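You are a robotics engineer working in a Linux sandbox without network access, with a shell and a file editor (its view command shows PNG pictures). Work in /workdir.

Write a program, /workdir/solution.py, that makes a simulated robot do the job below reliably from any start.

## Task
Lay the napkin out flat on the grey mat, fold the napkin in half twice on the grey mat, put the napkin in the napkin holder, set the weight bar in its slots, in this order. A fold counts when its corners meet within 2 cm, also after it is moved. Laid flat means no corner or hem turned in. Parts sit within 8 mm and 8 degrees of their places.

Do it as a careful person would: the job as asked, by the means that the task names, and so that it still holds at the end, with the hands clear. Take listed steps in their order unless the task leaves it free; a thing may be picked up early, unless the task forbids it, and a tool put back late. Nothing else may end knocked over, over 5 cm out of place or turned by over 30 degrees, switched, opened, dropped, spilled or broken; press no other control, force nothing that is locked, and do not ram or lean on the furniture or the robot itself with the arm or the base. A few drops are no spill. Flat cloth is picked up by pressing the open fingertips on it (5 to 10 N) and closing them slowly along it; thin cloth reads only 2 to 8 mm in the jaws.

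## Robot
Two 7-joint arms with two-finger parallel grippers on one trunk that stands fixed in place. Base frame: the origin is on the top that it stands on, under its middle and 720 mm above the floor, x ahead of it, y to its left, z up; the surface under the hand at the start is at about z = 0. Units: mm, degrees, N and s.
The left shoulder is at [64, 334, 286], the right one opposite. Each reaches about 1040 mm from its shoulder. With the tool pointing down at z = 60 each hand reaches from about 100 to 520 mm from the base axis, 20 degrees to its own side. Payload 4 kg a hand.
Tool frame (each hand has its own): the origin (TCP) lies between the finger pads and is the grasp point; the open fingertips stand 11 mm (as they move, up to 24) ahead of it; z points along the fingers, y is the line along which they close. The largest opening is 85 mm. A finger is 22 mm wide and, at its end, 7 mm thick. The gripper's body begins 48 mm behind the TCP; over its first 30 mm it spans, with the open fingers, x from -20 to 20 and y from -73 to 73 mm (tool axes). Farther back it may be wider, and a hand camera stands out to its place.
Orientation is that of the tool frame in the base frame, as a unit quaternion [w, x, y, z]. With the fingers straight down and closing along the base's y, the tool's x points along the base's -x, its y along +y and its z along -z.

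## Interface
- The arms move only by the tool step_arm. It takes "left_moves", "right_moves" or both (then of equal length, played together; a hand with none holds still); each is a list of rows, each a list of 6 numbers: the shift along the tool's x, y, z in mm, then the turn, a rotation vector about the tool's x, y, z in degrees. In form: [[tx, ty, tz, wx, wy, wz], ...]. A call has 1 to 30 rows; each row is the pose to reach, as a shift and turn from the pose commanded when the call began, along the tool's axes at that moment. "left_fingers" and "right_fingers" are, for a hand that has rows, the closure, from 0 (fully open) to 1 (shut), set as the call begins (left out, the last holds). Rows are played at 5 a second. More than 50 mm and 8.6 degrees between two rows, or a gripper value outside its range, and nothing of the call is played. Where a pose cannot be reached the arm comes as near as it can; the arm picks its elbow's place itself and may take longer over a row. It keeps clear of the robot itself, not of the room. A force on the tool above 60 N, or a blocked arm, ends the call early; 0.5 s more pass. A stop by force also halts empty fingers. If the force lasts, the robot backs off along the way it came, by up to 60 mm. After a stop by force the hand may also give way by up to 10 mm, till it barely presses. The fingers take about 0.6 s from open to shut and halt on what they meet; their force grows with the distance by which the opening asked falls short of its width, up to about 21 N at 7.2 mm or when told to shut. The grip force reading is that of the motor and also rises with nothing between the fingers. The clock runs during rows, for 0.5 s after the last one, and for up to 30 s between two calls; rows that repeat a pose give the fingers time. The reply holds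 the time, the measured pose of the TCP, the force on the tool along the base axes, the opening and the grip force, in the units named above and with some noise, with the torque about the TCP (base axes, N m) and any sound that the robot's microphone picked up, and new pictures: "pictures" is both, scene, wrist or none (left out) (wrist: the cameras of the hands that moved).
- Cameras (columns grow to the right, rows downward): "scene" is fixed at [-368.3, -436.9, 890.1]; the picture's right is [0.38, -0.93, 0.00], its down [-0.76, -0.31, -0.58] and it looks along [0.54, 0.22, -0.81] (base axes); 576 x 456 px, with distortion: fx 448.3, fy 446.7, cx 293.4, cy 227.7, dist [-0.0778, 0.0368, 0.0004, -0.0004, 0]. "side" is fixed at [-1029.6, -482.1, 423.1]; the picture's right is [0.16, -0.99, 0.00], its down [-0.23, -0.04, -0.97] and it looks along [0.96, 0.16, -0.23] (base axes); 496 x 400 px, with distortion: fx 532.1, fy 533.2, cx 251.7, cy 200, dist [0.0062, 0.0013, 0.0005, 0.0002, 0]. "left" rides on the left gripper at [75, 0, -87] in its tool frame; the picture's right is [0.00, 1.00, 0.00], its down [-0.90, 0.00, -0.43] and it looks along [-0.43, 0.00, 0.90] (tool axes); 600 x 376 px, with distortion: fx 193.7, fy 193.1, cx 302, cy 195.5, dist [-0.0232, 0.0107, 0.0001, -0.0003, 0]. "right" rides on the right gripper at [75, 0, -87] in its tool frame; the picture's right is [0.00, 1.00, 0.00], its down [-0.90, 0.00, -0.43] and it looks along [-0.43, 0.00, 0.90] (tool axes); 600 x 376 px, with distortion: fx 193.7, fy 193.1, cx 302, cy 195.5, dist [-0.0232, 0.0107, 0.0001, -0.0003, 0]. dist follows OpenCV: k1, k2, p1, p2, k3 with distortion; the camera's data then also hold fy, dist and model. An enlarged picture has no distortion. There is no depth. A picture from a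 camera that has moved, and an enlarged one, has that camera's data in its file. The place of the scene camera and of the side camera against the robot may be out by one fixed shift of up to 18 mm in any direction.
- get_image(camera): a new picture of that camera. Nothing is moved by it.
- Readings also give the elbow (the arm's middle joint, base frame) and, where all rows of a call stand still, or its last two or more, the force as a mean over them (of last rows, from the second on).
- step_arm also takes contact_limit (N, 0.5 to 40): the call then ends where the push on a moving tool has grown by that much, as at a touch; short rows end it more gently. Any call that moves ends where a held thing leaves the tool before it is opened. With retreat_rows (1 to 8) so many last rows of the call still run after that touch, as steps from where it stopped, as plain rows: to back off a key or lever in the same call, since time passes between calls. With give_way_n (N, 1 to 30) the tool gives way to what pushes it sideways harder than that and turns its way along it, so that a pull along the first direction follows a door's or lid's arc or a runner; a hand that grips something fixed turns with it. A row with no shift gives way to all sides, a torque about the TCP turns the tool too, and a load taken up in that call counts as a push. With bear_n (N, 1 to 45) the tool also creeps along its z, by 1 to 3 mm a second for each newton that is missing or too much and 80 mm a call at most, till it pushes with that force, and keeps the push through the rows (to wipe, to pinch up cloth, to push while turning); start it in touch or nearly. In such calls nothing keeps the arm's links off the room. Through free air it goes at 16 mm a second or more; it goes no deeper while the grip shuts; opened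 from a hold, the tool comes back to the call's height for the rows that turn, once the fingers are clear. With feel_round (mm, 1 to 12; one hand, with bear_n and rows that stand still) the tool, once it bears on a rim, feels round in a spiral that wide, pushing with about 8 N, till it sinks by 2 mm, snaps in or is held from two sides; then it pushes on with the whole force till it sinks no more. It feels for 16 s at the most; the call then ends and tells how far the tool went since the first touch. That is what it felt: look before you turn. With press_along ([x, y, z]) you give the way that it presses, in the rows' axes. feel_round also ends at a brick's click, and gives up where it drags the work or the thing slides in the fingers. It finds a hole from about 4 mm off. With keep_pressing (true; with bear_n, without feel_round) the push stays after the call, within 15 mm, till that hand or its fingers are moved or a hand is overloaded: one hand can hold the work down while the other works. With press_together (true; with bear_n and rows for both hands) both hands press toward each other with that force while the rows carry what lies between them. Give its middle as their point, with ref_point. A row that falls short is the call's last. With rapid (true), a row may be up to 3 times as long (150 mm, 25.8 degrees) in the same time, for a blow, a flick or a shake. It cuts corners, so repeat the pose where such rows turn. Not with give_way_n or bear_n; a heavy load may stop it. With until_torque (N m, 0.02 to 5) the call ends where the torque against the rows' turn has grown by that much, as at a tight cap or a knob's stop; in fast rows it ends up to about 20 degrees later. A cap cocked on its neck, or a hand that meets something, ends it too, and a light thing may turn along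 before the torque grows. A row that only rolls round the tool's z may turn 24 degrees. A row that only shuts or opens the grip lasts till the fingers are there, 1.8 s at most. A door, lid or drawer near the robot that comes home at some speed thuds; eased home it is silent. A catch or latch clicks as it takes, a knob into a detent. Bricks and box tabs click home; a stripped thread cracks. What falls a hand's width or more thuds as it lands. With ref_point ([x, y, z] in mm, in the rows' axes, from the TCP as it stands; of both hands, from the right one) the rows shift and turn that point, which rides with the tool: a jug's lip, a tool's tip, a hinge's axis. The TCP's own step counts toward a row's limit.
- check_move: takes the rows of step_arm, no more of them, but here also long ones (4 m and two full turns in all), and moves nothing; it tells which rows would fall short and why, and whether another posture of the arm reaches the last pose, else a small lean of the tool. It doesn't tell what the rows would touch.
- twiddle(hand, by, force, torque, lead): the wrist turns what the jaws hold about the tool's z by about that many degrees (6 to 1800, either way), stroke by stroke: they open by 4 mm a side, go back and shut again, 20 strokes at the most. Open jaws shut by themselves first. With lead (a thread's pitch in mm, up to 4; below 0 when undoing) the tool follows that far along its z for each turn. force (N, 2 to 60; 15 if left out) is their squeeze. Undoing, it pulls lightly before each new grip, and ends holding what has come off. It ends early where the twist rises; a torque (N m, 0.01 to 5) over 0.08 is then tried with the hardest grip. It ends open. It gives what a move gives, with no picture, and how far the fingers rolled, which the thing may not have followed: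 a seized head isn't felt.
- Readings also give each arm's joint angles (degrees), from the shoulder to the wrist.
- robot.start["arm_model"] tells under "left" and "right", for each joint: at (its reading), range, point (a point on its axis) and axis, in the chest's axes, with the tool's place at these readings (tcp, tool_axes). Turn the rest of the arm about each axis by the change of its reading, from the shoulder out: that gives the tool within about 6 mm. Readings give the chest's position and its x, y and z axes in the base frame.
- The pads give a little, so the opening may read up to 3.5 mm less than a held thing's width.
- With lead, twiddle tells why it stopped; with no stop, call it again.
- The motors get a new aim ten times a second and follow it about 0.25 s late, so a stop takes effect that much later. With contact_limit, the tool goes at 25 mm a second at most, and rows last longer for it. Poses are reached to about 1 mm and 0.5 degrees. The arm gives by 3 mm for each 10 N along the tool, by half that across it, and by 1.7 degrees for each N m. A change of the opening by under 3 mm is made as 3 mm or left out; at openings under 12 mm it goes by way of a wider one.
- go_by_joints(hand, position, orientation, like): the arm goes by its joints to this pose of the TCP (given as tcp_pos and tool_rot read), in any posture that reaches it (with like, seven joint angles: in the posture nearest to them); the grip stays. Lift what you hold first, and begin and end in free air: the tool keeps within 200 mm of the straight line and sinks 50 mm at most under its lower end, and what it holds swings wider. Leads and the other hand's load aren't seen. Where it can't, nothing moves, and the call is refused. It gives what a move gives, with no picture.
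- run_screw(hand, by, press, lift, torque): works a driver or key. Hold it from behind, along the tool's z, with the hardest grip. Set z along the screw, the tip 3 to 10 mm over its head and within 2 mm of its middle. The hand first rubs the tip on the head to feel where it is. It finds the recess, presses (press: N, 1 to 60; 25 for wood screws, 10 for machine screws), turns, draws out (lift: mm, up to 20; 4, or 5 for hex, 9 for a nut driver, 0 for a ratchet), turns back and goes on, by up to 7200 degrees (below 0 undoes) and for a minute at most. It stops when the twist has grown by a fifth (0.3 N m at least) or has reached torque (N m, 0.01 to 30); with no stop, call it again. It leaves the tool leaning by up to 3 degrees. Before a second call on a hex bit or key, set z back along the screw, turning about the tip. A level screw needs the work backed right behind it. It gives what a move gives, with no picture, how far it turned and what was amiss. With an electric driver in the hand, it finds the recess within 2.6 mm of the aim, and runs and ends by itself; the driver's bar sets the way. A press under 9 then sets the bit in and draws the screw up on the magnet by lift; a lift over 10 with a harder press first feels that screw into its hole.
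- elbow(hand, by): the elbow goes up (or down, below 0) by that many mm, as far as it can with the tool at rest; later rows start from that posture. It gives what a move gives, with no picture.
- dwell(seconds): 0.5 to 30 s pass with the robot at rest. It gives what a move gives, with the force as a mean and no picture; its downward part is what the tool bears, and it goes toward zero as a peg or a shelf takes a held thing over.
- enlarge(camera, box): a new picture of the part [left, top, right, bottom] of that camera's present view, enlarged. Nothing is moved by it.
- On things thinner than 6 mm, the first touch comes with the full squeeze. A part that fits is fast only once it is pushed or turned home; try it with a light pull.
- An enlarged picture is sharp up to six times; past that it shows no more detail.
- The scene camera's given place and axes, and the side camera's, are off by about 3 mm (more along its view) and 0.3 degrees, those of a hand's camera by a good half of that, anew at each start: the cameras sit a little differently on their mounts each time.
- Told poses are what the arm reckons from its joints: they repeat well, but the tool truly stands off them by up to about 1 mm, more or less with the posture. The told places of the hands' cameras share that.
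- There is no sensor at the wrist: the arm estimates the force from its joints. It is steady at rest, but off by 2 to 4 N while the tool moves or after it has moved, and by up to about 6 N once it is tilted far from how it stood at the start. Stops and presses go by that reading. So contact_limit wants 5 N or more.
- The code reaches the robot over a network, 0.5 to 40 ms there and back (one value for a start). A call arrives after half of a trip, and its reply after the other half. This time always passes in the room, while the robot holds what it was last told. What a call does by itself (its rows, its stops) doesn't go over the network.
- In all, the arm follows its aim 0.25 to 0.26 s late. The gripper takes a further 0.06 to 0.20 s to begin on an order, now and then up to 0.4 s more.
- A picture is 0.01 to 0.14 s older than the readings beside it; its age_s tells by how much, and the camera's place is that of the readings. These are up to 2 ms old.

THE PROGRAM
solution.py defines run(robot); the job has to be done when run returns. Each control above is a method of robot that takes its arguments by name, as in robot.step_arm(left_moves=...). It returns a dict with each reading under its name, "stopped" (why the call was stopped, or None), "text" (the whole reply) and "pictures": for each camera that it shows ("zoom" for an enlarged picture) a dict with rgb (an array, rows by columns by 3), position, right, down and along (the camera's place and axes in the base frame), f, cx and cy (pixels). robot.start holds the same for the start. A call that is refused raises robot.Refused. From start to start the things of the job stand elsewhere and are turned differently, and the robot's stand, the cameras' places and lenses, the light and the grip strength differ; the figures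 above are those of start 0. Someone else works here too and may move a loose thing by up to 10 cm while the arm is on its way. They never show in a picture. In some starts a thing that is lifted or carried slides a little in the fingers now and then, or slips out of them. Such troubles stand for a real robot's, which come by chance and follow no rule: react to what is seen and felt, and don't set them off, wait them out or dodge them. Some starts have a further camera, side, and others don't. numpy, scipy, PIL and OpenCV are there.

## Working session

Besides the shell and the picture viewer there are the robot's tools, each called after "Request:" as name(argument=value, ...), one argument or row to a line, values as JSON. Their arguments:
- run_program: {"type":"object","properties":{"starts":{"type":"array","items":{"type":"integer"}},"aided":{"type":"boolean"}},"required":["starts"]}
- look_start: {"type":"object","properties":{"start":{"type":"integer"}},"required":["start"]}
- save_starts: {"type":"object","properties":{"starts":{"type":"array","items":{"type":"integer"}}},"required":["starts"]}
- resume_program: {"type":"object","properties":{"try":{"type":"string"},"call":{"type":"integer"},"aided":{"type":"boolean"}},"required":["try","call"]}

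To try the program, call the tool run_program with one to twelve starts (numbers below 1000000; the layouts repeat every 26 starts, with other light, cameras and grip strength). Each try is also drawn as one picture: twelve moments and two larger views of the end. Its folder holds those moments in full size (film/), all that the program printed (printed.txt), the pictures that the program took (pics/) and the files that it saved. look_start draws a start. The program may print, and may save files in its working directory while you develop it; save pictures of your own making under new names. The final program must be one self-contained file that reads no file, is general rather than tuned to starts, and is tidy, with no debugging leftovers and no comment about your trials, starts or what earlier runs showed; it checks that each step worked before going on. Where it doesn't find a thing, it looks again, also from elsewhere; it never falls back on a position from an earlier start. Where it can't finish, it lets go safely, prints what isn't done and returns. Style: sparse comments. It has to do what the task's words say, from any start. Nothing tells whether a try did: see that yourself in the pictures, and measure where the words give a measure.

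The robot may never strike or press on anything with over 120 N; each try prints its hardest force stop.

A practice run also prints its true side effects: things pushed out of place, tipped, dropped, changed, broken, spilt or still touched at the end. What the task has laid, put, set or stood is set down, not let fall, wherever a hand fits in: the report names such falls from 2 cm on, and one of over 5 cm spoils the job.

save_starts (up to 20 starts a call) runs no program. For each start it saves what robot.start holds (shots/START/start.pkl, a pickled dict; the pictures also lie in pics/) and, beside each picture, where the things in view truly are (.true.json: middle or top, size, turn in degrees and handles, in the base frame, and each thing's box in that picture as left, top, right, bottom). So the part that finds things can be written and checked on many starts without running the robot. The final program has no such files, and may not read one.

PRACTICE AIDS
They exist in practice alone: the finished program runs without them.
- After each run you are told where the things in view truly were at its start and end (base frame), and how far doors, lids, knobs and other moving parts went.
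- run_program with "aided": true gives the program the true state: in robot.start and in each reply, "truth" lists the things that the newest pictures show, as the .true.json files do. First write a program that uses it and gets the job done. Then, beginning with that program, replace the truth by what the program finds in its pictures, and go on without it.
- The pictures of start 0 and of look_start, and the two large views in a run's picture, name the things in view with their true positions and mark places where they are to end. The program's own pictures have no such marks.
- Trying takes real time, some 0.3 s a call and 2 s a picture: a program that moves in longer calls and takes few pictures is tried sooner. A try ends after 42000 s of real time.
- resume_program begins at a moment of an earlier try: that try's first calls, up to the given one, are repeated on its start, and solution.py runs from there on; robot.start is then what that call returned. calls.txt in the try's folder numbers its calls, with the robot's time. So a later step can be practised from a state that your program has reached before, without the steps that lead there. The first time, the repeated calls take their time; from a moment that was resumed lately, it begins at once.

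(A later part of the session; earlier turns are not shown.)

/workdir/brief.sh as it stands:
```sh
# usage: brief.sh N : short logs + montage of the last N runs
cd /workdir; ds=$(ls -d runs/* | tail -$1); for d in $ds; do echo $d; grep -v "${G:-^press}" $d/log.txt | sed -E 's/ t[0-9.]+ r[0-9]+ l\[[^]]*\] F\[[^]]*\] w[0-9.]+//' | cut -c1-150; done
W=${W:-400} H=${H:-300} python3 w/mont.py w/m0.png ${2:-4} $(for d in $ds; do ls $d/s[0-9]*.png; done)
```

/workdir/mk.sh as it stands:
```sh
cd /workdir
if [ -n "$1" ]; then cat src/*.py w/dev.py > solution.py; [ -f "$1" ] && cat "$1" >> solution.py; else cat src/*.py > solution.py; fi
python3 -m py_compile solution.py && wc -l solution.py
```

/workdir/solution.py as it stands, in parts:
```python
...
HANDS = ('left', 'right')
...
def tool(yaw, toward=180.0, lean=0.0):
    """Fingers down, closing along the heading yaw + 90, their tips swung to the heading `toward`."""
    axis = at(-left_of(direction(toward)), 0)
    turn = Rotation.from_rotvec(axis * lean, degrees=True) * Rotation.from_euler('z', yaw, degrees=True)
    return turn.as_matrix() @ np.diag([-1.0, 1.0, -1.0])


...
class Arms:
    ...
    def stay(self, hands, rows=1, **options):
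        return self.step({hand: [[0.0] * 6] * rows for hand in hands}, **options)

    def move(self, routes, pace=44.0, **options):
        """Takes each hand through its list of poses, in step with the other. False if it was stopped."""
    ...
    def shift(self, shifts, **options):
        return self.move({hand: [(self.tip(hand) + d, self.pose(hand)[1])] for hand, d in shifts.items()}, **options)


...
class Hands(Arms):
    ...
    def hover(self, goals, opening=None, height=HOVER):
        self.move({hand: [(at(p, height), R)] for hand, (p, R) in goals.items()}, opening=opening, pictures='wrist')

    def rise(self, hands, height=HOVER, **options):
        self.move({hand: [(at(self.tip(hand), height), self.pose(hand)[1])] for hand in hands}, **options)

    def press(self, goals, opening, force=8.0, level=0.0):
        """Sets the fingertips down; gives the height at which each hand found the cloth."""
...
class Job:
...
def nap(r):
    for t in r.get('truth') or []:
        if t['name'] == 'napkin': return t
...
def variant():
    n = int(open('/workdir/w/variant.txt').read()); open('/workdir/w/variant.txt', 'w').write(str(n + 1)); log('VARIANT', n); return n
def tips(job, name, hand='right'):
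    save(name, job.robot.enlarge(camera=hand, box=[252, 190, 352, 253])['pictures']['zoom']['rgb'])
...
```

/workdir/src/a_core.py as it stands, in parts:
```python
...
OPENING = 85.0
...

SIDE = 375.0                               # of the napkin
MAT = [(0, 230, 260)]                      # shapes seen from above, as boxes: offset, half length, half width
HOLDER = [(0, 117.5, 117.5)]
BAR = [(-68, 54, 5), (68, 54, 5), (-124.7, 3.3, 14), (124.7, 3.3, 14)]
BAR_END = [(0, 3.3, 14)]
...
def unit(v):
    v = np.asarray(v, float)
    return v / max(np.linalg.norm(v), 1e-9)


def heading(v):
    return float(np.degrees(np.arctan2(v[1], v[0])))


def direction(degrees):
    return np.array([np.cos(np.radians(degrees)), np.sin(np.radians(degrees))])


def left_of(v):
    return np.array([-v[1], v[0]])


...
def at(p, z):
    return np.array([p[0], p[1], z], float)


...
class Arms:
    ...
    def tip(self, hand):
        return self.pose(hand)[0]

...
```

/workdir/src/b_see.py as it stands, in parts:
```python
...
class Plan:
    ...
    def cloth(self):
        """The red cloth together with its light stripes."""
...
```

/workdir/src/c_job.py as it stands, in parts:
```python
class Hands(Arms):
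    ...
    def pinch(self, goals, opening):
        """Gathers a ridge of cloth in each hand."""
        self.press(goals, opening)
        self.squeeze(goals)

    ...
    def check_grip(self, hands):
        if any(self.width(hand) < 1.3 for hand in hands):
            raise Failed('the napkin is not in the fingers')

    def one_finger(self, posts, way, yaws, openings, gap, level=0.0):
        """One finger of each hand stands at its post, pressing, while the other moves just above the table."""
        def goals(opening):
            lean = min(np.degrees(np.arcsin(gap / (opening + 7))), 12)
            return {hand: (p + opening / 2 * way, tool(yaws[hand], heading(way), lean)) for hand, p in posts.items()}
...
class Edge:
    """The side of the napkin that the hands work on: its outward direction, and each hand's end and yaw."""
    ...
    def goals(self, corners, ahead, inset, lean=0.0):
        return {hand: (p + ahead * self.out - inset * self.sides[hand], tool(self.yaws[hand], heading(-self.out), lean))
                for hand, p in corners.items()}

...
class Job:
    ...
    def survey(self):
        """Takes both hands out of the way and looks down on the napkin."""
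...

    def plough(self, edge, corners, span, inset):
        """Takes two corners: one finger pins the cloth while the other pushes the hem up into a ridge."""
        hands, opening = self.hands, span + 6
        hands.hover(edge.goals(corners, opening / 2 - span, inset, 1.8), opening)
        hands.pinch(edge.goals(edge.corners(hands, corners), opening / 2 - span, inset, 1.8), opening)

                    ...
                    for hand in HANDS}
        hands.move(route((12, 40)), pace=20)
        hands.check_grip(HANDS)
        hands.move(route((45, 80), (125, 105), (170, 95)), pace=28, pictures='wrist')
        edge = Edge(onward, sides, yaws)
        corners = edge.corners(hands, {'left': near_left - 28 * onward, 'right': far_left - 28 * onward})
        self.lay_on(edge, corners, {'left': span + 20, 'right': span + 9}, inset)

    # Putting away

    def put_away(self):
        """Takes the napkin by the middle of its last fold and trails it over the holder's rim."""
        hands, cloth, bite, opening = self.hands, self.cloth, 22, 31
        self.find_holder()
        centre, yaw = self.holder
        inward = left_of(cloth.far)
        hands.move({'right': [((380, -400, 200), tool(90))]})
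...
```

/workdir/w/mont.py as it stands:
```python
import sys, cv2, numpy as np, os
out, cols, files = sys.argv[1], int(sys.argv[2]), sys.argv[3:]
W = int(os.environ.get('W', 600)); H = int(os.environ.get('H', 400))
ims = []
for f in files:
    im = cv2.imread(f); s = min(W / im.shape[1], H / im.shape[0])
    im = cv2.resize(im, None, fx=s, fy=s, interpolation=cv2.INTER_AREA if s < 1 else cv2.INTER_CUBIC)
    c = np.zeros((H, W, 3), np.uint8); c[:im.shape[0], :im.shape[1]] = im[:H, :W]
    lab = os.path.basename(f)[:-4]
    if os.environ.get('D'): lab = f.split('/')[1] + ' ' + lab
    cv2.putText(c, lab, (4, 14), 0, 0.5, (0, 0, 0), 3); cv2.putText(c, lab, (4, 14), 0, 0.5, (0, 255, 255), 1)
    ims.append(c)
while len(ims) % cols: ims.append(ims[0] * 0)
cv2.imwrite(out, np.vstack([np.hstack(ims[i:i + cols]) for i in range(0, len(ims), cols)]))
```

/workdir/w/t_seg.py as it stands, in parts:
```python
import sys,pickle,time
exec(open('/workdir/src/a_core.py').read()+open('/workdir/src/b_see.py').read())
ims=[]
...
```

View /workdir/start0/pics/000_scene.png

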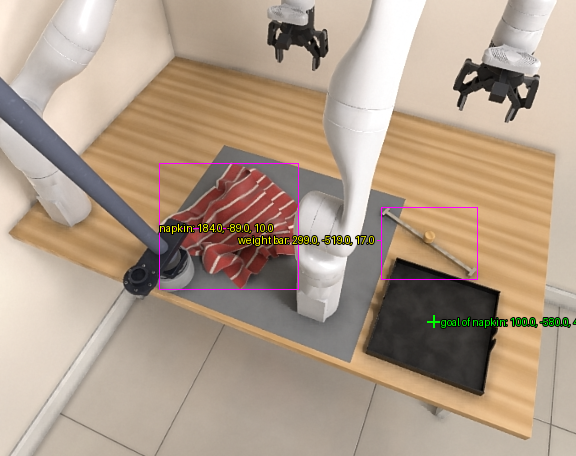

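```bash
cd /workdir; for r in 066 034 033; do echo == $r; cut -c1-200 runs/${r}_start12/log.txt; done; ls w; ls runs/066_start12; grep -l "066\|midline" w/*.py
```

```text
== 066
VARIANT 0
survey:1         t108.5 r1 l[330,131,387] F[0,1,1] w85.2 r[421,-560,267] F[1,-1,1] w85.2 | [[411,78,1],[407,-295,1],[403,-297,1],[411,74,2]] 0.51 16.0
   LOCATE MAT z0 score 0.46 [ 180.7 -181.3] 0.25
   SEEN area 0.489 corners [[226, 73], [220, -294], [407, -290], [408, 72]] len [368.0, 188.0, 362.0, 183.0] square [[225, 78], [218, -300], [406, -302], [408, 78]]
run:15           t113.8 r7 l[261,-1,130] F[0,2,0] w85.2 r[429,-330,131] F[1,0,-1] w85.2 | [[411,78,1],[407,-295,1],[403,-297,1],[411,74,2]] 0.51 16.0
hover:9          t116.2 r11 l[238,-112,121] F[-1,3,2] w72.0 r[394,-111,120] F[1,0,0] w72.0 | [[411,78,1],[407,-295,1],[403,-297,1],[411,74,2]] 0.51 16.0
left [ 237.7 -111.4] [ 237.7 -105.9] 384.53131059048627
right [ 394.1 -111.9] [ 394.1 -108.7] 377.14647447691675
press:6          t118.0 r15 l[238,-105,-6] F[0,0,-1] w72.0 r[394,-109,-6] F[0,0,1] w72.4 | [[411,78,1],[407,-295,1],[402,-297,1],[410,74,2]] 0.51 13.0
press:2          t118.9 r21 l[238,-106,-8] F[-1,3,11] w73.6 r[395,-109,-7] F[-2,0,7] w72.8 | [[411,78,1],[407,-295,1],[402,-297,1],[410,75,2]] 0.51 13.0
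squeeze:1        t124.4 r83 l[239,-106,3] F[1,3,8] w2.8 r[396,-109,2] F[-1,-3,8] w3.6 | [[411,51,1],[408,-265,1],[401,-263,2],[409,43,2]] 0.42 36.0
run:2            t125.4 r98 l[239,-106,38] F[2,0,0] w2.8 r[394,-109,35] F[0,1,0] w3.2 | [[402,49,1],[404,-257,1],[396,-255,2],[401,38,2]] 0.4 67.0
run:12           t128.5 r135 l[237,105,195] F[1,2,1] w2.8 r[395,106,195] F[0,-1,-1] w3.2 | [[379,102,9],[406,89,39],[395,83,39],[400,117,41]] 0.06 226.0
run:15           t132.0 r178 l[238,-150,15] F[0,4,1] w2.8 r[395,-151,14] F[0,2,0] w3.2 | [[379,36,1],[404,3,2],[399,-4,1],[402,6,2]] 0.26 40.0
run:1            t133.1 r187 l[238,-150,15] F[0,4,2] w21.6 r[395,-150,14] F[0,2,0] w22.4 | [[380,36,1],[404,3,2],[399,-4,1],[402,6,2]] 0.27 34.0
run:4            t134.7 r194 l[238,-195,81] F[0,2,0] w21.6 r[394,-194,81] F[1,0,-2] w22.4 | [[379,36,1],[404,3,2],[399,-4,1],[402,6,2]] 0.27 18.0
== 034
run:11           t124.4 r125 l[235,105,184] F[0,1,2] w3.2 r[385,104,185] F[0,0,1] w2.8 | [[217,121,31],[230,105,26],[246,112,12],[224,111,26]] 0.06 213.0
run:14           t128.6 r170 l[235,-150,14] F[-2,2,1] w3.2 r[386,-149,16] F[-1,2,-1] w2.8 | [[217,4,1],[232,0,1],[246,20,1],[223,7,1]] 0.25 40.0
run:1            t129.5 r179 l[235,-150,14] F[-2,2,1] w22.4 r[386,-149,16] F[-1,2,-1] w22.0 | [[217,3,1],[232,0,1],[246,20,1],[223,6,1]] 0.26 36.0
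run:4            t132.0 r190 l[234,-196,79] F[0,4,1] w22.4 r[386,-196,80] F[0,-1,-1] w22.0 | [[217,3,1],[232,0,1],[247,20,1],[223,6,1]] 0.26 32.0
run:18           t136.2 r195 l[241,1,201] F[0,0,0] w22.4 r[400,-400,250] F[1,2,0] w22.0 | [[217,3,1],[232,0,1],[247,20,1],[223,6,1]] 0.26 32.0
survey:12        t137.8 r196 l[267,41,261] F[0,2,0] w84.8 r[407,-450,256] F[0,1,0] w85.2 | [[217,3,1],[232,0,1],[247,20,1],[223,6,1]] 0.26 32.0 STOP stopped in row 6 (left hand): the arm was blocked (
   SEEN area 0.263 corners [[218, 2], [228, -182], [413, -179], [404, 6]] len [185.0, 185.0, 185.0, 186.0] square [[217, 2], [222, -182], [414, -186], [404, 6]]
== 033
hover:1          t108.0 r7 l[237,-94,75] F[1,0,2] w74.0 r[391,-95,76] F[1,0,0] w74.4 | [[224,96,2],[220,-277,1],[225,-286,1],[225,94,1]] 0.52 15.0
press:4          t109.5 r9 l[235,-95,-7] F[2,3,3] w74.0 r[389,-95,-7] F[0,0,1] w74.8 | [[223,95,2],[220,-277,1],[225,-286,1],[225,93,1]] 0.52 15.0
press:2          t110.4 r13 l[235,-95,-7] F[2,4,7] w74.4 r[389,-95,-8] F[-1,-2,7] w75.2 | [[223,95,2],[220,-277,1],[225,-286,1],[225,93,1]] 0.52 15.0
run:1            t112.6 r25 l[236,-95,-2] F[0,0,10] w52.8 r[390,-95,-2] F[1,0,8] w52.4 | [[219,81,2],[224,-268,1],[229,-277,1],[221,79,1]] 0.48 20.0
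run:1            t114.4 r35 l[236,-95,1] F[0,3,8] w30.4 r[390,-95,1] F[1,-1,10] w30.0 | [[221,72,2],[224,-257,1],[228,-266,1],[223,70,1]] 0.46 29.0
run:1            t119.9 r75 l[237,-95,2] F[0,1,8] w3.6 r[388,-95,2] F[-3,0,8] w2.8 | [[217,58,1],[227,-250,1],[233,-258,1],[222,60,1]] 0.42 32.0
run:2            t121.0 r84 l[236,-94,38] F[3,2,2] w3.6 r[388,-95,39] F[0,-1,-2] w2.8 | [[219,49,1],[229,-241,2],[234,-250,1],[223,51,1]] 0.4 68.0
a.png
base.py
c_job_old.py
cam.py
dev.py
e1.py
e2.py
exp1.py
exp2.py
exp3.py
exp4.py
exp5.py
exp6.py
exp7.py
exp8.py
exp9.py
f1.py
m0.png
m1.png
m2.png
mont.py
t2.py
t_col.py
t_match.py
t_seg.py
variant.txt
xlib.py
calls.txt
film
film.png
log.txt
pics
printed.txt
s01_survey.png
s02_r.png
s03_l.png
s04_hang.png
s05_end.png
solution.py
```

```bash
cd /workdir && W=500 H=380 python3 w/mont.py w/m0.png 3 runs/066_start12/s[0-9]*.png; cat w/e1.py; python3 - <<'E'
import json,glob
f=sorted(glob.glob('/workdir/shots/*/pics/*scene*.true.json'))[0]
for t in json.load(open(f)) if isinstance(json.load(open(f)),list) else json.load(open(f)).values(): print(t)
E
```

```text
def run(robot):
    job=Job(robot); h=job.hands; H=['right']
    R=tool(90)
    h.move({'right':[((385,-270,60),R)]},opening=0)
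    for lift,f in ((3.2,8),(2.4,8),(1.5,8),(0,8),(0,18)):
        c=np.array(nap(h.now)['own_corners'])[2][:2]+[-22,24]
        h.move({'right':[(at(c,30),R)]})
        fl=h.press({'right':(c,R)},0,f)
        p=h.tip('right'); log('floor',p.round(2))
        if lift: h.shift({'right':(0,0,lift)}); h.stay(H,2)
        log('at',h.tip('right').round(2),h.force('right').round(1))
        h.shift({'right':(0,-10,0)},pace=5)
        h.rise(H,30); log('after',lift,f)
0.0
[{'name': 'napkin', 'centre': [184.0, -89.0, 10.0], 'corners': [[99.0, 96.0, 8.0], [20.0, -163.0, 1.0], [190.0, -290.0, 2.0], [357.0, 31.0, 1.0]], 'top_z': 45.0, 'own_corners': [[99.0, 96.0, 8.0], [20.0, -163.0, 1.0], [156.0, -241.0, 4.0], [326.0, 29.0, 2.0]], 'lies_open': 0.57, 'box': [159, 163, 298, 289]}, {'name': 'grey mat', 'top': [182.0, -180.0, 0.0], 'size': [520.0, 460.0], 'yaw': -90.0}, {'name': 'napkin holder', 'top': [100.0, -580.0, 4.0], 'size': [228.0, 228.0], 'yaw': -90.0}, {'name': 'weight bar', 'centre': [299.0, -519.0, 17.0], 'size': [256.0, 28.0, 34.0], 'yaw': -112.0, 'tilt': 0, 'foot_top_z': [0.0, 34.0], 'box': [381, 207, 477, 279]}]
```

View /workdir/w/m0.png

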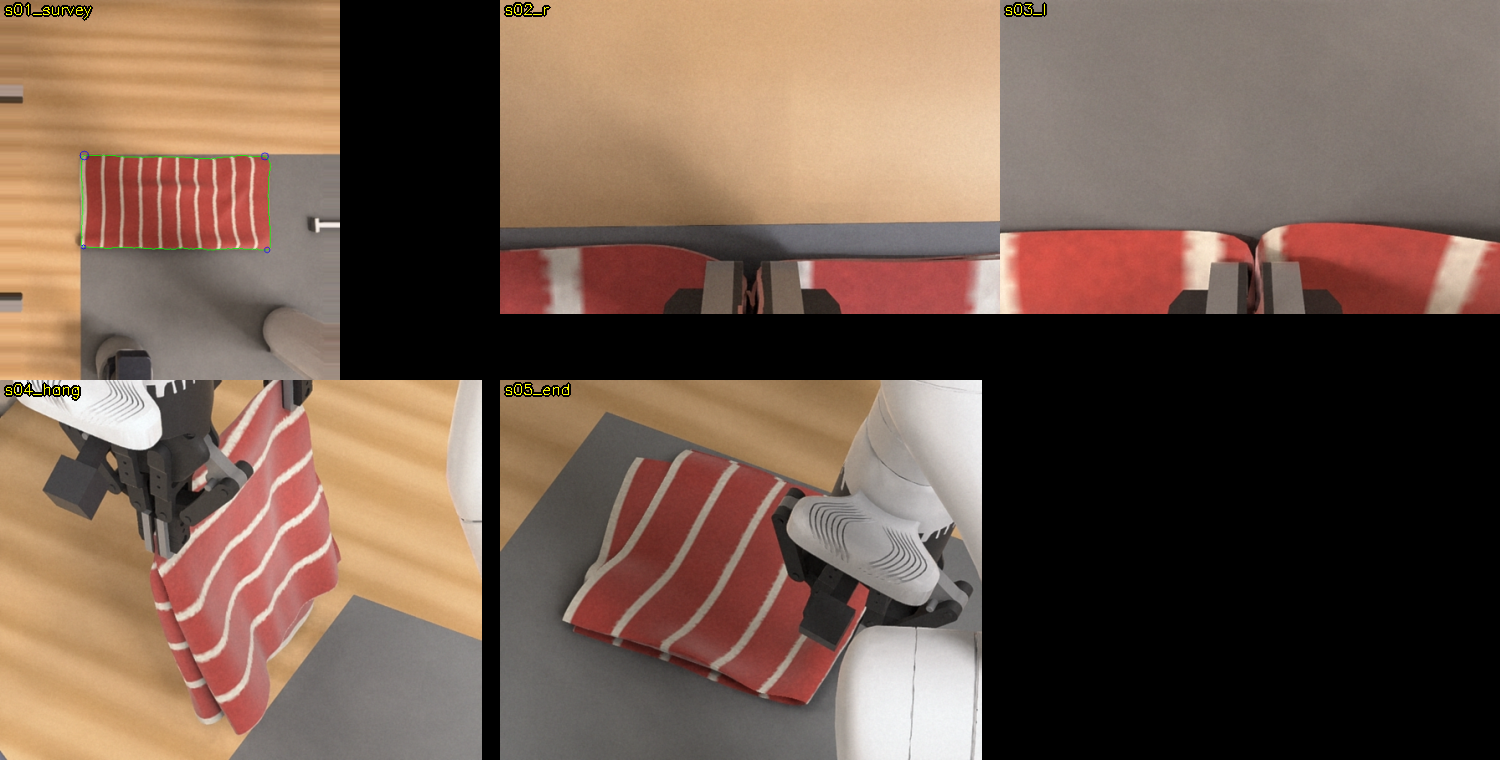

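```bash
cd /workdir && sed -n '/^def run(robot):/,$p' runs/066_start12/solution.py | tail -32; cat > w/e1.py <<'E'
def run(robot):
    job=Job(robot); h=job.hands; v=variant()
    c=np.array(nap(h.now)['own_corners'])[:,:2]; my=c[:,1].mean()
    TL,TR=tool(0),tool(180)
    h.move({'left': [((300, 0, 130), tool(45))], 'right': [((430, -330, 130), tool(110))]})
    G={'left':(np.array([238,my]),TL),'right':(np.array([397,my]),TR)}
    W=72
    if v==0:
        h.hover(G,42,45)
        g={'right':G['right']}
        h.press(g,42); h.stay(g,1,bear_n=8.0,opening=0); tips(job,'seed')
        h.stay(g,1,opening=30); h.rise(g,30)
        h.stay(HANDS,1,opening=W); tips(job,'seeded')
    if v==1:
        W=85; h.hover(G,W,45)
    h.press(G,W)
    h.stay(HANDS,1,bear_n=8.0,opening=46); tips(job,'half')
    h.stay(HANDS,1,bear_n=8.0,opening=0); tips(job,'shut')
    def route(*st): return {k:[((G[k][0][0],y,z),tool(0 if k=='left' else 180,90,l)) for y,z,l in st] for k in HANDS}
    h.shift({k:(0,0,40) for k in HANDS},pace=20)
    h.move(route((my+50,130,0),(my+130,195,0),(my+215,195,0)),pace=30)
E
sh mk.sh w/e1.py; echo 0 > w/variant.txt
```

```text
def variant():
    n = int(open('/workdir/w/variant.txt').read()); open('/workdir/w/variant.txt', 'w').write(str(n + 1)); log('VARIANT', n); return n
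def tips(job, name, hand='right'):
    save(name, job.robot.enlarge(camera=hand, box=[232, 140, 372, 228])['pictures']['zoom']['rgb'])
def run(robot):
    job=Job(robot); hands=job.hands
    v=variant(); opening=[72,66,78][v]
    cloth=job.survey()
    near_left, near_right, far_right, far_left = cloth.square
    onward = unit(far_left + near_left - far_right - near_right)
    far=-left_of(onward); turn=heading(far)
    yaws={'left':turn,'right':turn+180}
    spots={'left':(near_left+near_right)/2+16*far,'right':(far_left+far_right)/2-13*far}
    hands.move({'left': [((260, 0, 130), tool(45))], 'right': [((430, -330, 130), tool(110))]})
    hands.hover({h:(spots[h],tool(yaws[h])) for h in HANDS},opening,120)
    for h in HANDS:
        P=Plan(hands.now['pictures'][h],spots[h]-[60,240],spots[h]+[60,240],3.0,1.0,fingers=True)
        m=P.cloth(); old=spots[h]
        spots[h],L=P.halfway(m,spots[h],onward); log(h,old.round(1),spots[h].round(1),L)
    hands.pinch({h:(spots[h],tool(yaws[h])) for h in HANDS},opening)
    tips(job,'r'); tips(job,'l','left')
    mid=(spots['left']+spots['right'])/2; half=np.linalg.norm(spots['left']-spots['right'])/2; start=mid[1]
    def both(*stations):
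        return {hand: [((mid[0] - side * half, y, z), tool(90 - 90 * side, 90, lean)) for y, z, lean in stations]
                for hand, side in zip(HANDS, (1, -1))}
    hands.shift({h:(0,0,38) for h in HANDS},pace=20)
    hands.move(both((start + 20, 120, 0), (start + 90, 195, 0), (105, 195, 5)), pace=30)
    snap(job,'hang','scene',(310,100,100),170)
    hands.move(both((75, 152, 10), (15, 136, 20), (-80, 65, 30), (-150, 15, 33)), pace=25)
    hands.stay(HANDS, 1, opening=22)
    hands.move(both((-180, 40, 27), (-195, 80, 15)), pace=25)
    snap(job,'end','scene',(310,-90,0),170)
854 solution.py
```

Request:
resume_program(
  try="063_start12",
  call=71,
  aided=true,
)

```text
start 12: the program ran to its end; ended at 136 s after 18 calls; force stops 0; side effects: nh napkin is still touched; picture: runs/075_start12/film.png
truly, at the start (base frame, mm): napkin middle [193.0, -150.0, 11.0], its own corners [[129.0, 37.0, 1.0], [25.0, -216.0, 1.0], [153.0, -303.0, 2.0], [294.0, -48.0, 3.0]], 53% lying open; grey mat top [182.0, -180.0, 0.0], turned -90.0 degrees; napkin holder top [100.0, -580.0, 4.0], turned -90.0 degrees; weight bar middle [278.0, -510.0, 17.0], turned 93.0 degrees; napkin holder middle [100.0, -580.0, 21.0], turned -90.0 degrees
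truly, at the end (base frame, mm): napkin middle [323.0, 109.0, 134.0], its own corners [[423.0, 130.0, 46.0], [405.0, 115.0, 42.0], [407.0, 106.0, 57.0], [418.0, 137.0, 64.0]], 7% lying open; grey mat top [182.0, -180.0, 0.0], turned -90.0 degrees; napkin holder top [100.0, -580.0, 4.0], turned -90.0 degrees; weight bar middle [278.0, -510.0, 17.0], turned 93.0 degrees; plate rack leaflet middle [404.0, 120.0, -172.0], turned -90.0 degrees
```

Request:
resume_program(
  try="063_start12",
  call=71,
  aided=true,
)

```text
start 12: the program ran to its end; ended at 128 s after 10 calls; force stops 0; side effects: nh napkin is still touched; picture: runs/076_start12/film.png
truly, at the start (base frame, mm): napkin middle [193.0, -150.0, 11.0], its own corners [[129.0, 37.0, 1.0], [25.0, -216.0, 1.0], [153.0, -303.0, 2.0], [294.0, -48.0, 3.0]], 53% lying open; grey mat top [182.0, -180.0, 0.0], turned -90.0 degrees; napkin holder top [100.0, -580.0, 4.0], turned -90.0 degrees; weight bar middle [278.0, -510.0, 17.0], turned 93.0 degrees; napkin holder middle [100.0, -580.0, 21.0], turned -90.0 degrees
truly, at the end (base frame, mm): napkin middle [317.0, 105.0, 129.0], its own corners [[413.0, 113.0, 38.0], [403.0, 100.0, 34.0], [390.0, 97.0, 36.0], [413.0, 113.0, 50.0]], 6% lying open; grey mat top [182.0, -180.0, 0.0], turned -90.0 degrees; napkin holder top [100.0, -580.0, 4.0], turned -90.0 degrees; weight bar middle [278.0, -510.0, 17.0], turned 93.0 degrees; plate rack leaflet middle [404.0, 120.0, -172.0], turned -90.0 degrees
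```

```bash
cd /workdir && sh brief.sh 2 4
```

```text
runs/075_start12
VARIANT 0
run:15           r[429,-329,131] F[0,0,1] w85.2 | [[411,78,1],[407,-295,1],[403,-297,1],[411,74,2]] 0.51 16.0
hover:9          r[398,-110,44] F[1,0,0] w42.4 | [[411,78,1],[407,-295,1],[403,-297,1],[411,74,2]] 0.51 16.0
run:1            r[399,-110,2] F[1,0,8] w2.0 | [[426,61,1],[420,-280,1],[418,-279,2],[427,53,2]] 0.49 25.0
run:1            r[399,-110,2] F[0,1,0] w30.0 | [[423,66,1],[417,-286,1],[415,-284,2],[424,59,2]] 0.5 20.0
rise:1           r[397,-111,25] F[1,-1,-2] w30.0 | [[423,66,1],[417,-286,1],[415,-284,2],[424,59,2]] 0.5 21.0
run:1            r[397,-111,25] F[1,-1,-3] w72.8 | [[423,66,1],[417,-286,1],[415,-284,2],[424,59,2]] 0.5 21.0
run:1            r[399,-109,-1] F[2,0,7] w46.8 | [[420,59,1],[419,-275,1],[416,-271,2],[419,52,2]] 0.47 37.0
run:1            r[397,-109,3] F[-3,1,8] w3.6 | [[426,38,1],[416,-261,1],[416,-250,2],[422,25,2]] 0.41 47.0
run:2            r[398,-110,40] F[-1,-1,-1] w3.2 | [[426,29,1],[414,-250,1],[415,-239,2],[421,14,2]] 0.39 85.0
run:11           r[397,104,195] F[0,0,0] w3.2 | [[423,130,46],[405,115,42],[407,106,57],[418,137,64]] 0.07 239.0
runs/076_start12
VARIANT 1
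run:15           r[429,-329,131] F[0,0,1] w85.2 | [[411,78,1],[407,-295,1],[403,-297,1],[411,74,2]] 0.51 16.0
hover:9          r[398,-110,44] F[1,0,0] w85.2 | [[411,78,1],[407,-295,1],[403,-297,1],[411,74,2]] 0.51 16.0
run:1            r[399,-110,-1] F[0,0,10] w46.8 | [[410,60,1],[408,-278,1],[400,-279,1],[406,58,2]] 0.46 32.0
run:1            r[398,-109,2] F[0,0,9] w3.6 | [[413,40,1],[410,-262,1],[402,-264,1],[409,33,2]] 0.41 35.0
run:2            r[397,-110,37] F[-1,-1,-1] w3.6 | [[415,29,1],[404,-256,1],[395,-256,1],[413,19,2]] 0.4 70.0
run:11           r[398,105,194] F[-2,0,0] w3.6 | [[413,113,38],[403,100,34],[390,97,36],[413,113,50]] 0.06 226.0
```

View /workdir/w/m0.png

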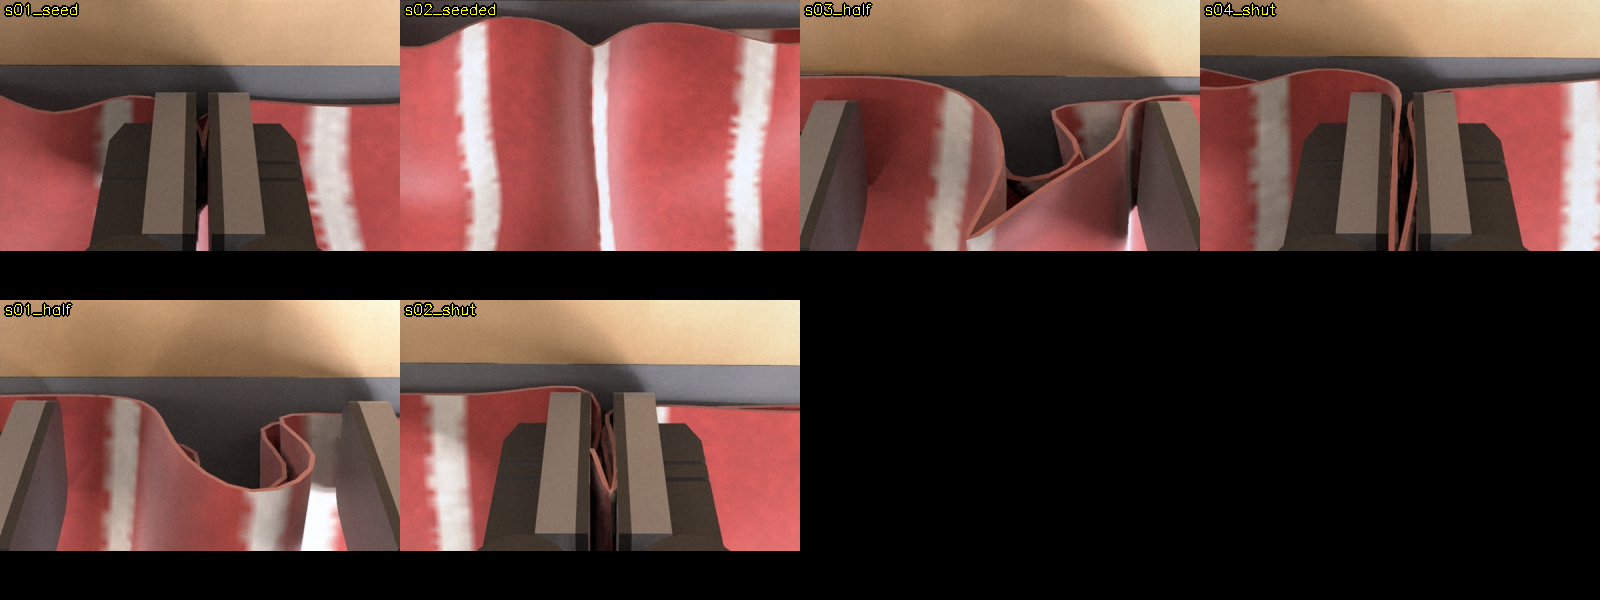

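```bash
cd /workdir; for r in 069 039; do echo == $r; cut -c1-170 runs/${r}_start12/log.txt | sed -E 's/ F\[[^]]*\]//g; s/ r[0-9]+ / /'; done; sed -n '/^def run(robot):/,$p' runs/069_start12/solution.py | tail -32;  W=500 H=380 python3 w/mont.py w/m0.png 3 runs/069_start12/s[0-9]*.png
```

```text
== 069
survey:1         t108.5 l[330,131,387] w85.2 r[421,-560,267] w85.2 | [[411,78,1],[407,-295,1],[403,-297,1],[411,74,2]] 0.51 16.0
   LOCATE MAT z0 score 0.46 [ 180.7 -181.3] 0.25
   SEEN area 0.489 corners [[226, 73], [220, -294], [407, -290], [408, 72]] len [368.0, 188.0, 362.0, 183.0] square [[225, 78], [218, -300], [406, -302], [408, 78]]
run:15           t113.7 l[240,79,150] w85.2 r[429,-250,151] w85.2 | [[411,78,1],[407,-295,1],[403,-297,1],[411,74,2]] 0.51 16.0
hover:9          t116.1 l[235,50,75] w67.2 r[398,51,74] w67.2 | [[411,78,1],[407,-295,1],[403,-297,1],[411,74,2]] 0.51 16.0
   CORNER [225.  78.] ([226.2, 82.4], -88, -7)
   CORNER [408.  78.] ([411.7, 73.8], 169, -90)
press:4          t117.5 l[236,55,-3] w67.2 r[402,46,-2] w67.2 | [[411,78,1],[407,-295,1],[403,-297,1],[411,74,2]] 0.51 16.0
press:2          t118.4 l[237,55,-6] w67.2 r[402,47,-6] w68.0 | [[411,77,1],[407,-295,1],[403,-297,1],[410,75,2]] 0.51 16.0
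press:2          t119.3 l[237,55,-7] w68.4 r[402,47,-6] w68.0 | [[411,77,1],[407,-295,1],[403,-296,1],[410,75,2]] 0.51 16.0
squeeze:1        t124.8 l[237,54,1] w3.2 r[404,46,2] w5.6 | [[409,47,2],[402,-271,1],[394,-272,1],[407,48,2]] 0.45 31.0
squeeze:1        t126.4 l[237,54,1] w3.2 r[403,46,2] w23.6 | [[409,50,1],[402,-271,1],[394,-272,1],[406,52,1]] 0.46 31.0
squeeze:1        t127.9 l[237,54,1] w3.2 r[404,46,2] w3.2 | [[409,47,1],[402,-271,1],[394,-272,1],[407,47,1]] 0.45 33.0
run:3            t129.0 l[236,43,40] w3.2 r[402,34,36] w3.2 | [[407,34,35],[402,-271,1],[394,-272,1],[406,35,35]] 0.43 67.0
run:12           t132.0 l[237,100,339] w3.2 r[404,99,341] w3.2 | [[410,99,340],[434,129,27],[434,127,28],[408,100,339]] 0.08 371.0
run:5            t134.3 l[238,16,280] w3.2 r[404,16,279] w3.2 | [[409,16,278],[423,54,1],[434,46,1],[408,17,278]] 0.14 309.0
run:5            t135.8 l[236,-75,200] w3.2 r[404,-76,200] w3.2 | [[409,-75,199],[422,44,1],[436,32,1],[407,-75,199]] 0.23 230.0
run:5            t137.3 l[237,-176,105] w3.2 r[404,-175,106] w3.2 | [[409,-175,105],[422,41,1],[434,26,1],[408,-174,104]] 0.35 136.0
run:2            t138.4 l[237,-215,95] w3.2 r[403,-215,95] w3.2 | [[408,-215,94],[419,28,1],[431,11,1],[407,-214,94]] 0.37 125.0
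run:5            t140.7 l[237,-90,95] w3.2 r[403,-90,95] w3.2 | [[409,-89,94],[419,28,1],[431,11,1],[407,-89,93]] 0.29 125.0
== 039
run:11           t116.9 l[237,70,341] w3.2 r[394,70,340] w2.8 | [[227,71,343],[223,86,27],[221,106,25],[229,70,340]] 0.06 371.0
run:15           t121.7 l[234,-206,104] w3.2 r[394,-204,103] w2.8 | [[224,-206,106],[225,39,1],[227,56,1],[227,-206,104]] 0.36 134.0
run:10           t124.3 l[235,-13,15] w3.2 r[394,-14,14] w2.8 | [[225,-13,17],[224,38,1],[227,56,1],[228,-13,14]] 0.27 45.0
run:1            t125.6 l[235,-13,15] w66.0 r[394,-14,13] w66.0 | [[226,22,12],[225,38,1],[227,56,1],[233,6,3]] 0.26 33.0
run:3            t126.9 l[235,-14,80] w66.0 r[395,-14,79] w66.0 | [[228,28,11],[225,38,1],[227,56,1],[233,6,3]] 0.26 33.0
def nih(self):
    c = _nih(self); t = nap(self.hands.now)
    log('   TRAY middle', c.middle().round(1), 'turn %.1f' % heading(c.far), 'len', c.lengths.round().tolist(), 'truth', t and t['centre'])
    save('tray', draw(self.plan, c)); return c
Job.napkin_in_holder = nih
def variant():
    n = int(open('/workdir/w/variant.txt').read()); open('/workdir/w/variant.txt', 'w').write(str(n + 1)); log('VARIANT', n); return n
def tips(job, name, hand='right'):
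    save(name, job.robot.enlarge(camera=hand, box=[252, 190, 352, 253])['pictures']['zoom']['rgb'])
def run(robot):
    job=Job(robot); hands=job.hands
    cloth=job.survey(); span,inset=61,10
    near_left, near_right, far_right, far_left = cloth.square
    onward = unit(far_left + near_left - far_right - near_right)
    turn = heading(onward) - 90
    sides, yaws = {'left': left_of(onward), 'right': -left_of(onward)}, {'left': turn, 'right': turn + 180}
    hands.move({'left': [((240, 80, 150), tool(45))], 'right': [((430, -250, 150), tool(110))]})
    job.plough(Edge(onward, sides, yaws), {'left': near_left, 'right': far_left}, span, inset)
    X={h:hands.tip(h)[0] for h in HANDS}; y0=hands.tip('right')[1]
    def both(*stations):
        return {hand: [((X[hand], y, z), tool(90 - 90 * side, 90, lean)) for y, z, lean in stations]
                for hand, side in zip(HANDS, (1, -1))}
    hands.shift({h:(0,-12,40) for h in HANDS},pace=20)
    hands.move(both((-10,170,0),(10,290,0),(100,340,0)),pace=35)
    snap(job,'hang','scene',(310,70,180),260)
    hands.move(both((75,305,0),(15,280,0)),pace=28)
    hands.move(both((-75,200,0)),pace=28)
    hands.move(both((-175,105,0)),pace=28)
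    hands.move(both((-215,95,0)),pace=28)
    snap(job,'half','scene',(310,-100,40),200)
    hands.move(both((-140,110,0),(-90,95,0)),pace=28,pictures='wrist')
    snap(job,'back','scene',(310,-50,40),200)
```

View /workdir/w/m0.png

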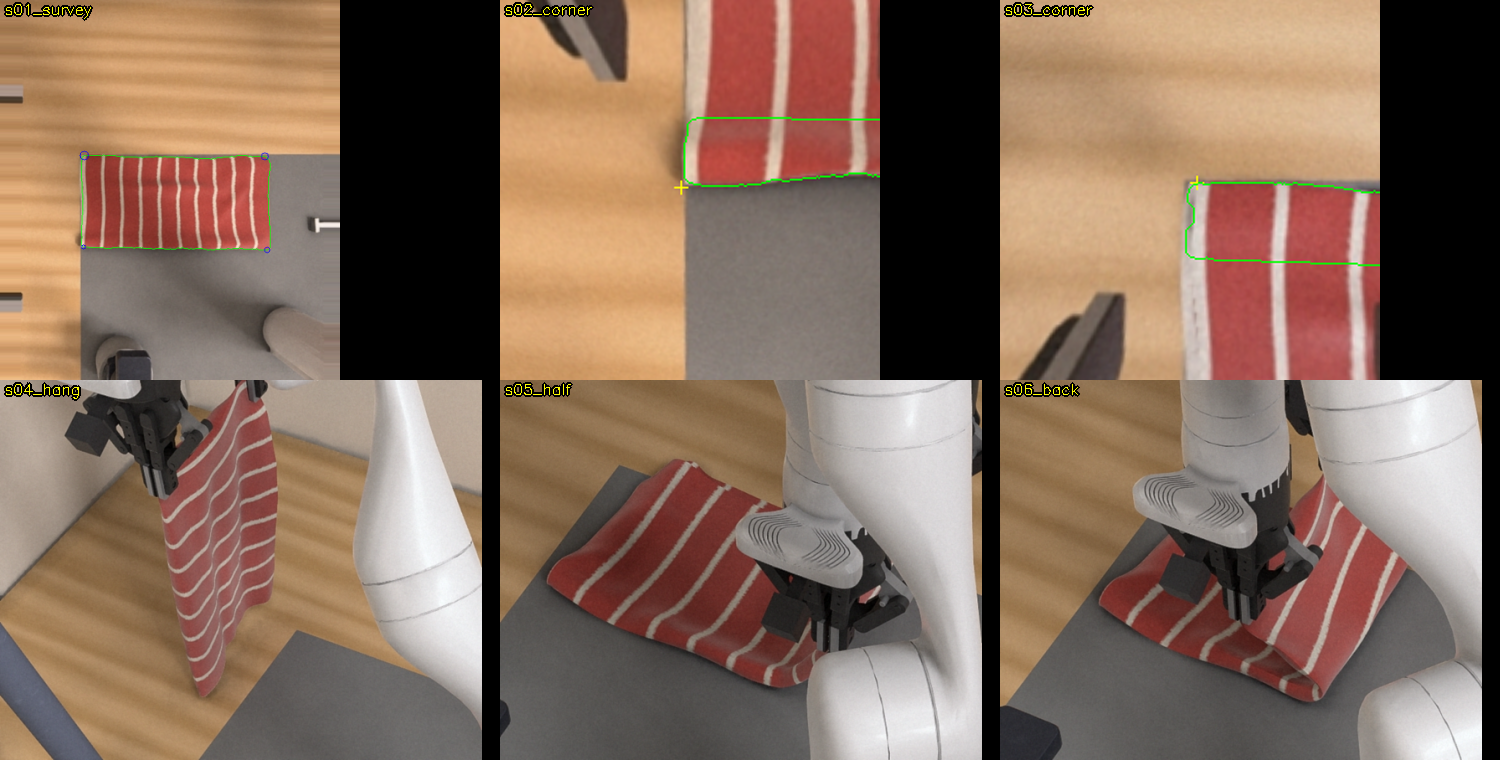

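```bash
cd /workdir
cp src/c_job.py w/c_job_old2.py
python3 - <<'E'
import re
s=open('/workdir/src/c_job.py').read()
a=s.index("    def plough(self"); b=s.index("    # Putting away")
new='''    def plough(self, edge, corners, tilt):
        """Takes two corners: one finger pins the cloth while the other pushes the hem up into a ridge."""
        hands, opening = self.hands, BITE + 6
        hands.hover(edge.goals(corners, opening / 2 - BITE, INSET, tilt), opening)
        hands.pinch(edge.goals(edge.corners(hands, corners), opening / 2 - BITE, INSET, tilt), opening)
        hands.shift({hand: at(-10 * edge.out, 40) for hand in HANDS}, pace=20)
        hands.check_grip(HANDS)

    def double(self, edge, places, lean):
        """Hangs the held napkin, lays its free end down at two places and comes back over it."""
        def route(*stations):
            return {hand: [(at(p + ahead * edge.out - INSET * edge.sides[hand], z),
                            tool(edge.yaws[hand], heading(-edge.out), share * lean)) for ahead, z, share in stations]
                    for hand, p in places.items()}
        self.hands.move(route((-8, 170, 0), (-8, 300, 0), (27, 372, 0)), pace=35)
        self.hands.move(route((2, 337, 0), (-58, 312, 0), (-148, 232, 0.5), (-238, 140, 1)), pace=28)
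        self.hands.move(route((-178, 150, 0.5), (-118, 110, 0)), pace=28, pictures='wrist')
        return edge.corners(self.hands, places)

    def lay_on(self, edge, corners, level):
        """Lets the held ridges go short of two corners and strokes them flat."""
        hands = self.hands
        drops = {hand: p - (BITE + 3) * edge.out for hand, p in corners.items()}
        hands.move({hand: [(at(p - 40 * edge.out, 52 + level), R), (at(p, 16 + level), R)]
                    for hand, (p, R) in edge.goals(drops, 0, INSET).items()}, pace=22)
        hands.check_grip(HANDS)
        hands.stay(HANDS, 1, opening=OPENING)
        hands.rise(HANDS, 45)
        posts = {hand: p for hand, (p, _) in edge.goals(drops, -42, INSET).items()}
        hands.one_finger(posts, edge.out, edge.yaws, (20, 40, 58, 72, OPENING), 3.5, level)
        hands.rise(HANDS, 45)

    def tuck(self, edge, corners, level=0.0):
        """Slides the top layer up to a finger that stands just outside the hems."""
        hands = self.hands
        hands.hover(edge.goals(corners, -10, 13), 24)
        corners = edge.corners(hands, corners, level + 2)
        posts = {hand: p for hand, (p, _) in edge.goals(corners, 1.5, 13).items()}
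        hands.one_finger(posts, -edge.out, edge.yaws, (24, 16, 9), 2.5, level)
        hands.rise(corners, 7 + level)
        hands.rise(corners, opening=16)

    def first_fold(self):
        """Folds the near half under the far half, whose hem ends a little to the right."""
        far = self.cloth.far
        edge = Edge(far, {'left': left_of(far), 'right': -left_of(far)}, dict.fromkeys(HANDS, heading(far) + 90))
        self.plough(edge, {'left': self.cloth.square[3], 'right': self.cloth.square[2]}, 1.8)
        edge = Edge(direction(0), {'left': direction(90), 'right': direction(270)}, dict.fromkeys(HANDS, 90))
        hem = np.array([self.mat[0] + MAT[0][1] - 4, -107])
        corners = self.double(edge, {hand: hem + side * (SIDE / 2 - 1) for hand, side in edge.sides.items()}, 24)
        self.lay_on(edge, {hand: p - [0, STAGGER] for hand, p in corners.items()}, 0)
        self.tuck(edge, corners)

    def second_fold(self):
        """Folds the right half of the strip under its left half."""
        hands = self.hands
        near_left, near_right, far_right, far_left = self.cloth.square
        out = unit(far_left + near_left - far_right - near_right)
        turn = heading(out) - 90
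        hands.move({'left': [((240, 80, 150), tool(45))], 'right': [((430, -250, 150), tool(110))]})
        edge = Edge(out, {'left': left_of(out), 'right': -left_of(out)}, {'left': turn, 'right': turn + 180})
        self.plough(edge, {'left': near_left, 'right': far_left}, 3.0)
        edge = Edge(direction(90), {'left': direction(180), 'right': direction(0)}, {'left': 0, 'right': 180})
        hem = np.array([self.mat[0] + MAT[0][1] - SIDE / 4 - 10, 65])
        half = np.linalg.norm(hands.tip('left') - hands.tip('right')) / 2 + INSET
        corners = self.double(edge, {hand: hem + side * half for hand, side in edge.sides.items()}, 0)
        self.lay_on(edge, corners, 3)
        self.tuck(edge, corners)

'''
s=s[:a]+new+s[b:]
open('/workdir/src/c_job.py','w').write(s)
s=open('/workdir/src/a_core.py').read()
s=s.replace("SIDE = 375.0                               # of the napkin\n","SIDE = 375.0                               # of the napkin\nBITE, INSET = 30.0, 7.5                    # cloth gathered at a corner; fingers' middle from the side hem\nSTAGGER = 12.0                             # the two layers slide by about this much in the second fold\n")
open('/workdir/src/a_core.py','w').write(s)
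E
cat > w/e1.py <<'E'
def run(robot):
    job=Job(robot); h=job.hands
    job.survey(); job.first_fold(); job.survey()
E
sh mk.sh w/e1.py
```

```text
833 solution.py
```

Request:
resume_program(
  try="017_start12",
  call=33,
  aided=true,
)

```text
start 12: the program ran to its end; ended at 103 s after 32 calls; force stops 0; side effects: none; picture: runs/077_start12/film.png
truly, at the start (base frame, mm): napkin middle [193.0, -150.0, 11.0], its own corners [[129.0, 37.0, 1.0], [25.0, -216.0, 1.0], [153.0, -303.0, 2.0], [294.0, -48.0, 3.0]], 53% lying open; grey mat top [182.0, -180.0, 0.0], turned -90.0 degrees; napkin holder top [100.0, -580.0, 4.0], turned -90.0 degrees; weight bar middle [278.0, -510.0, 17.0], turned 93.0 degrees; napkin holder middle [100.0, -580.0, 21.0], turned -90.0 degrees
truly, at the end (base frame, mm): napkin middle [323.0, -111.0, 2.0], its own corners [[412.0, 78.0, 1.0], [409.0, -291.0, 1.0], [404.0, -304.0, 1.0], [420.0, 64.0, 1.0]], 51% lying open; grey mat top [182.0, -180.0, 0.0], turned -90.0 degrees; napkin holder top [100.0, -580.0, 4.0], turned -90.0 degrees; weight bar middle [278.0, -510.0, 17.0], turned 93.0 degrees; napkin holder middle [100.0, -580.0, 21.0], turned -90.0 degrees
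```

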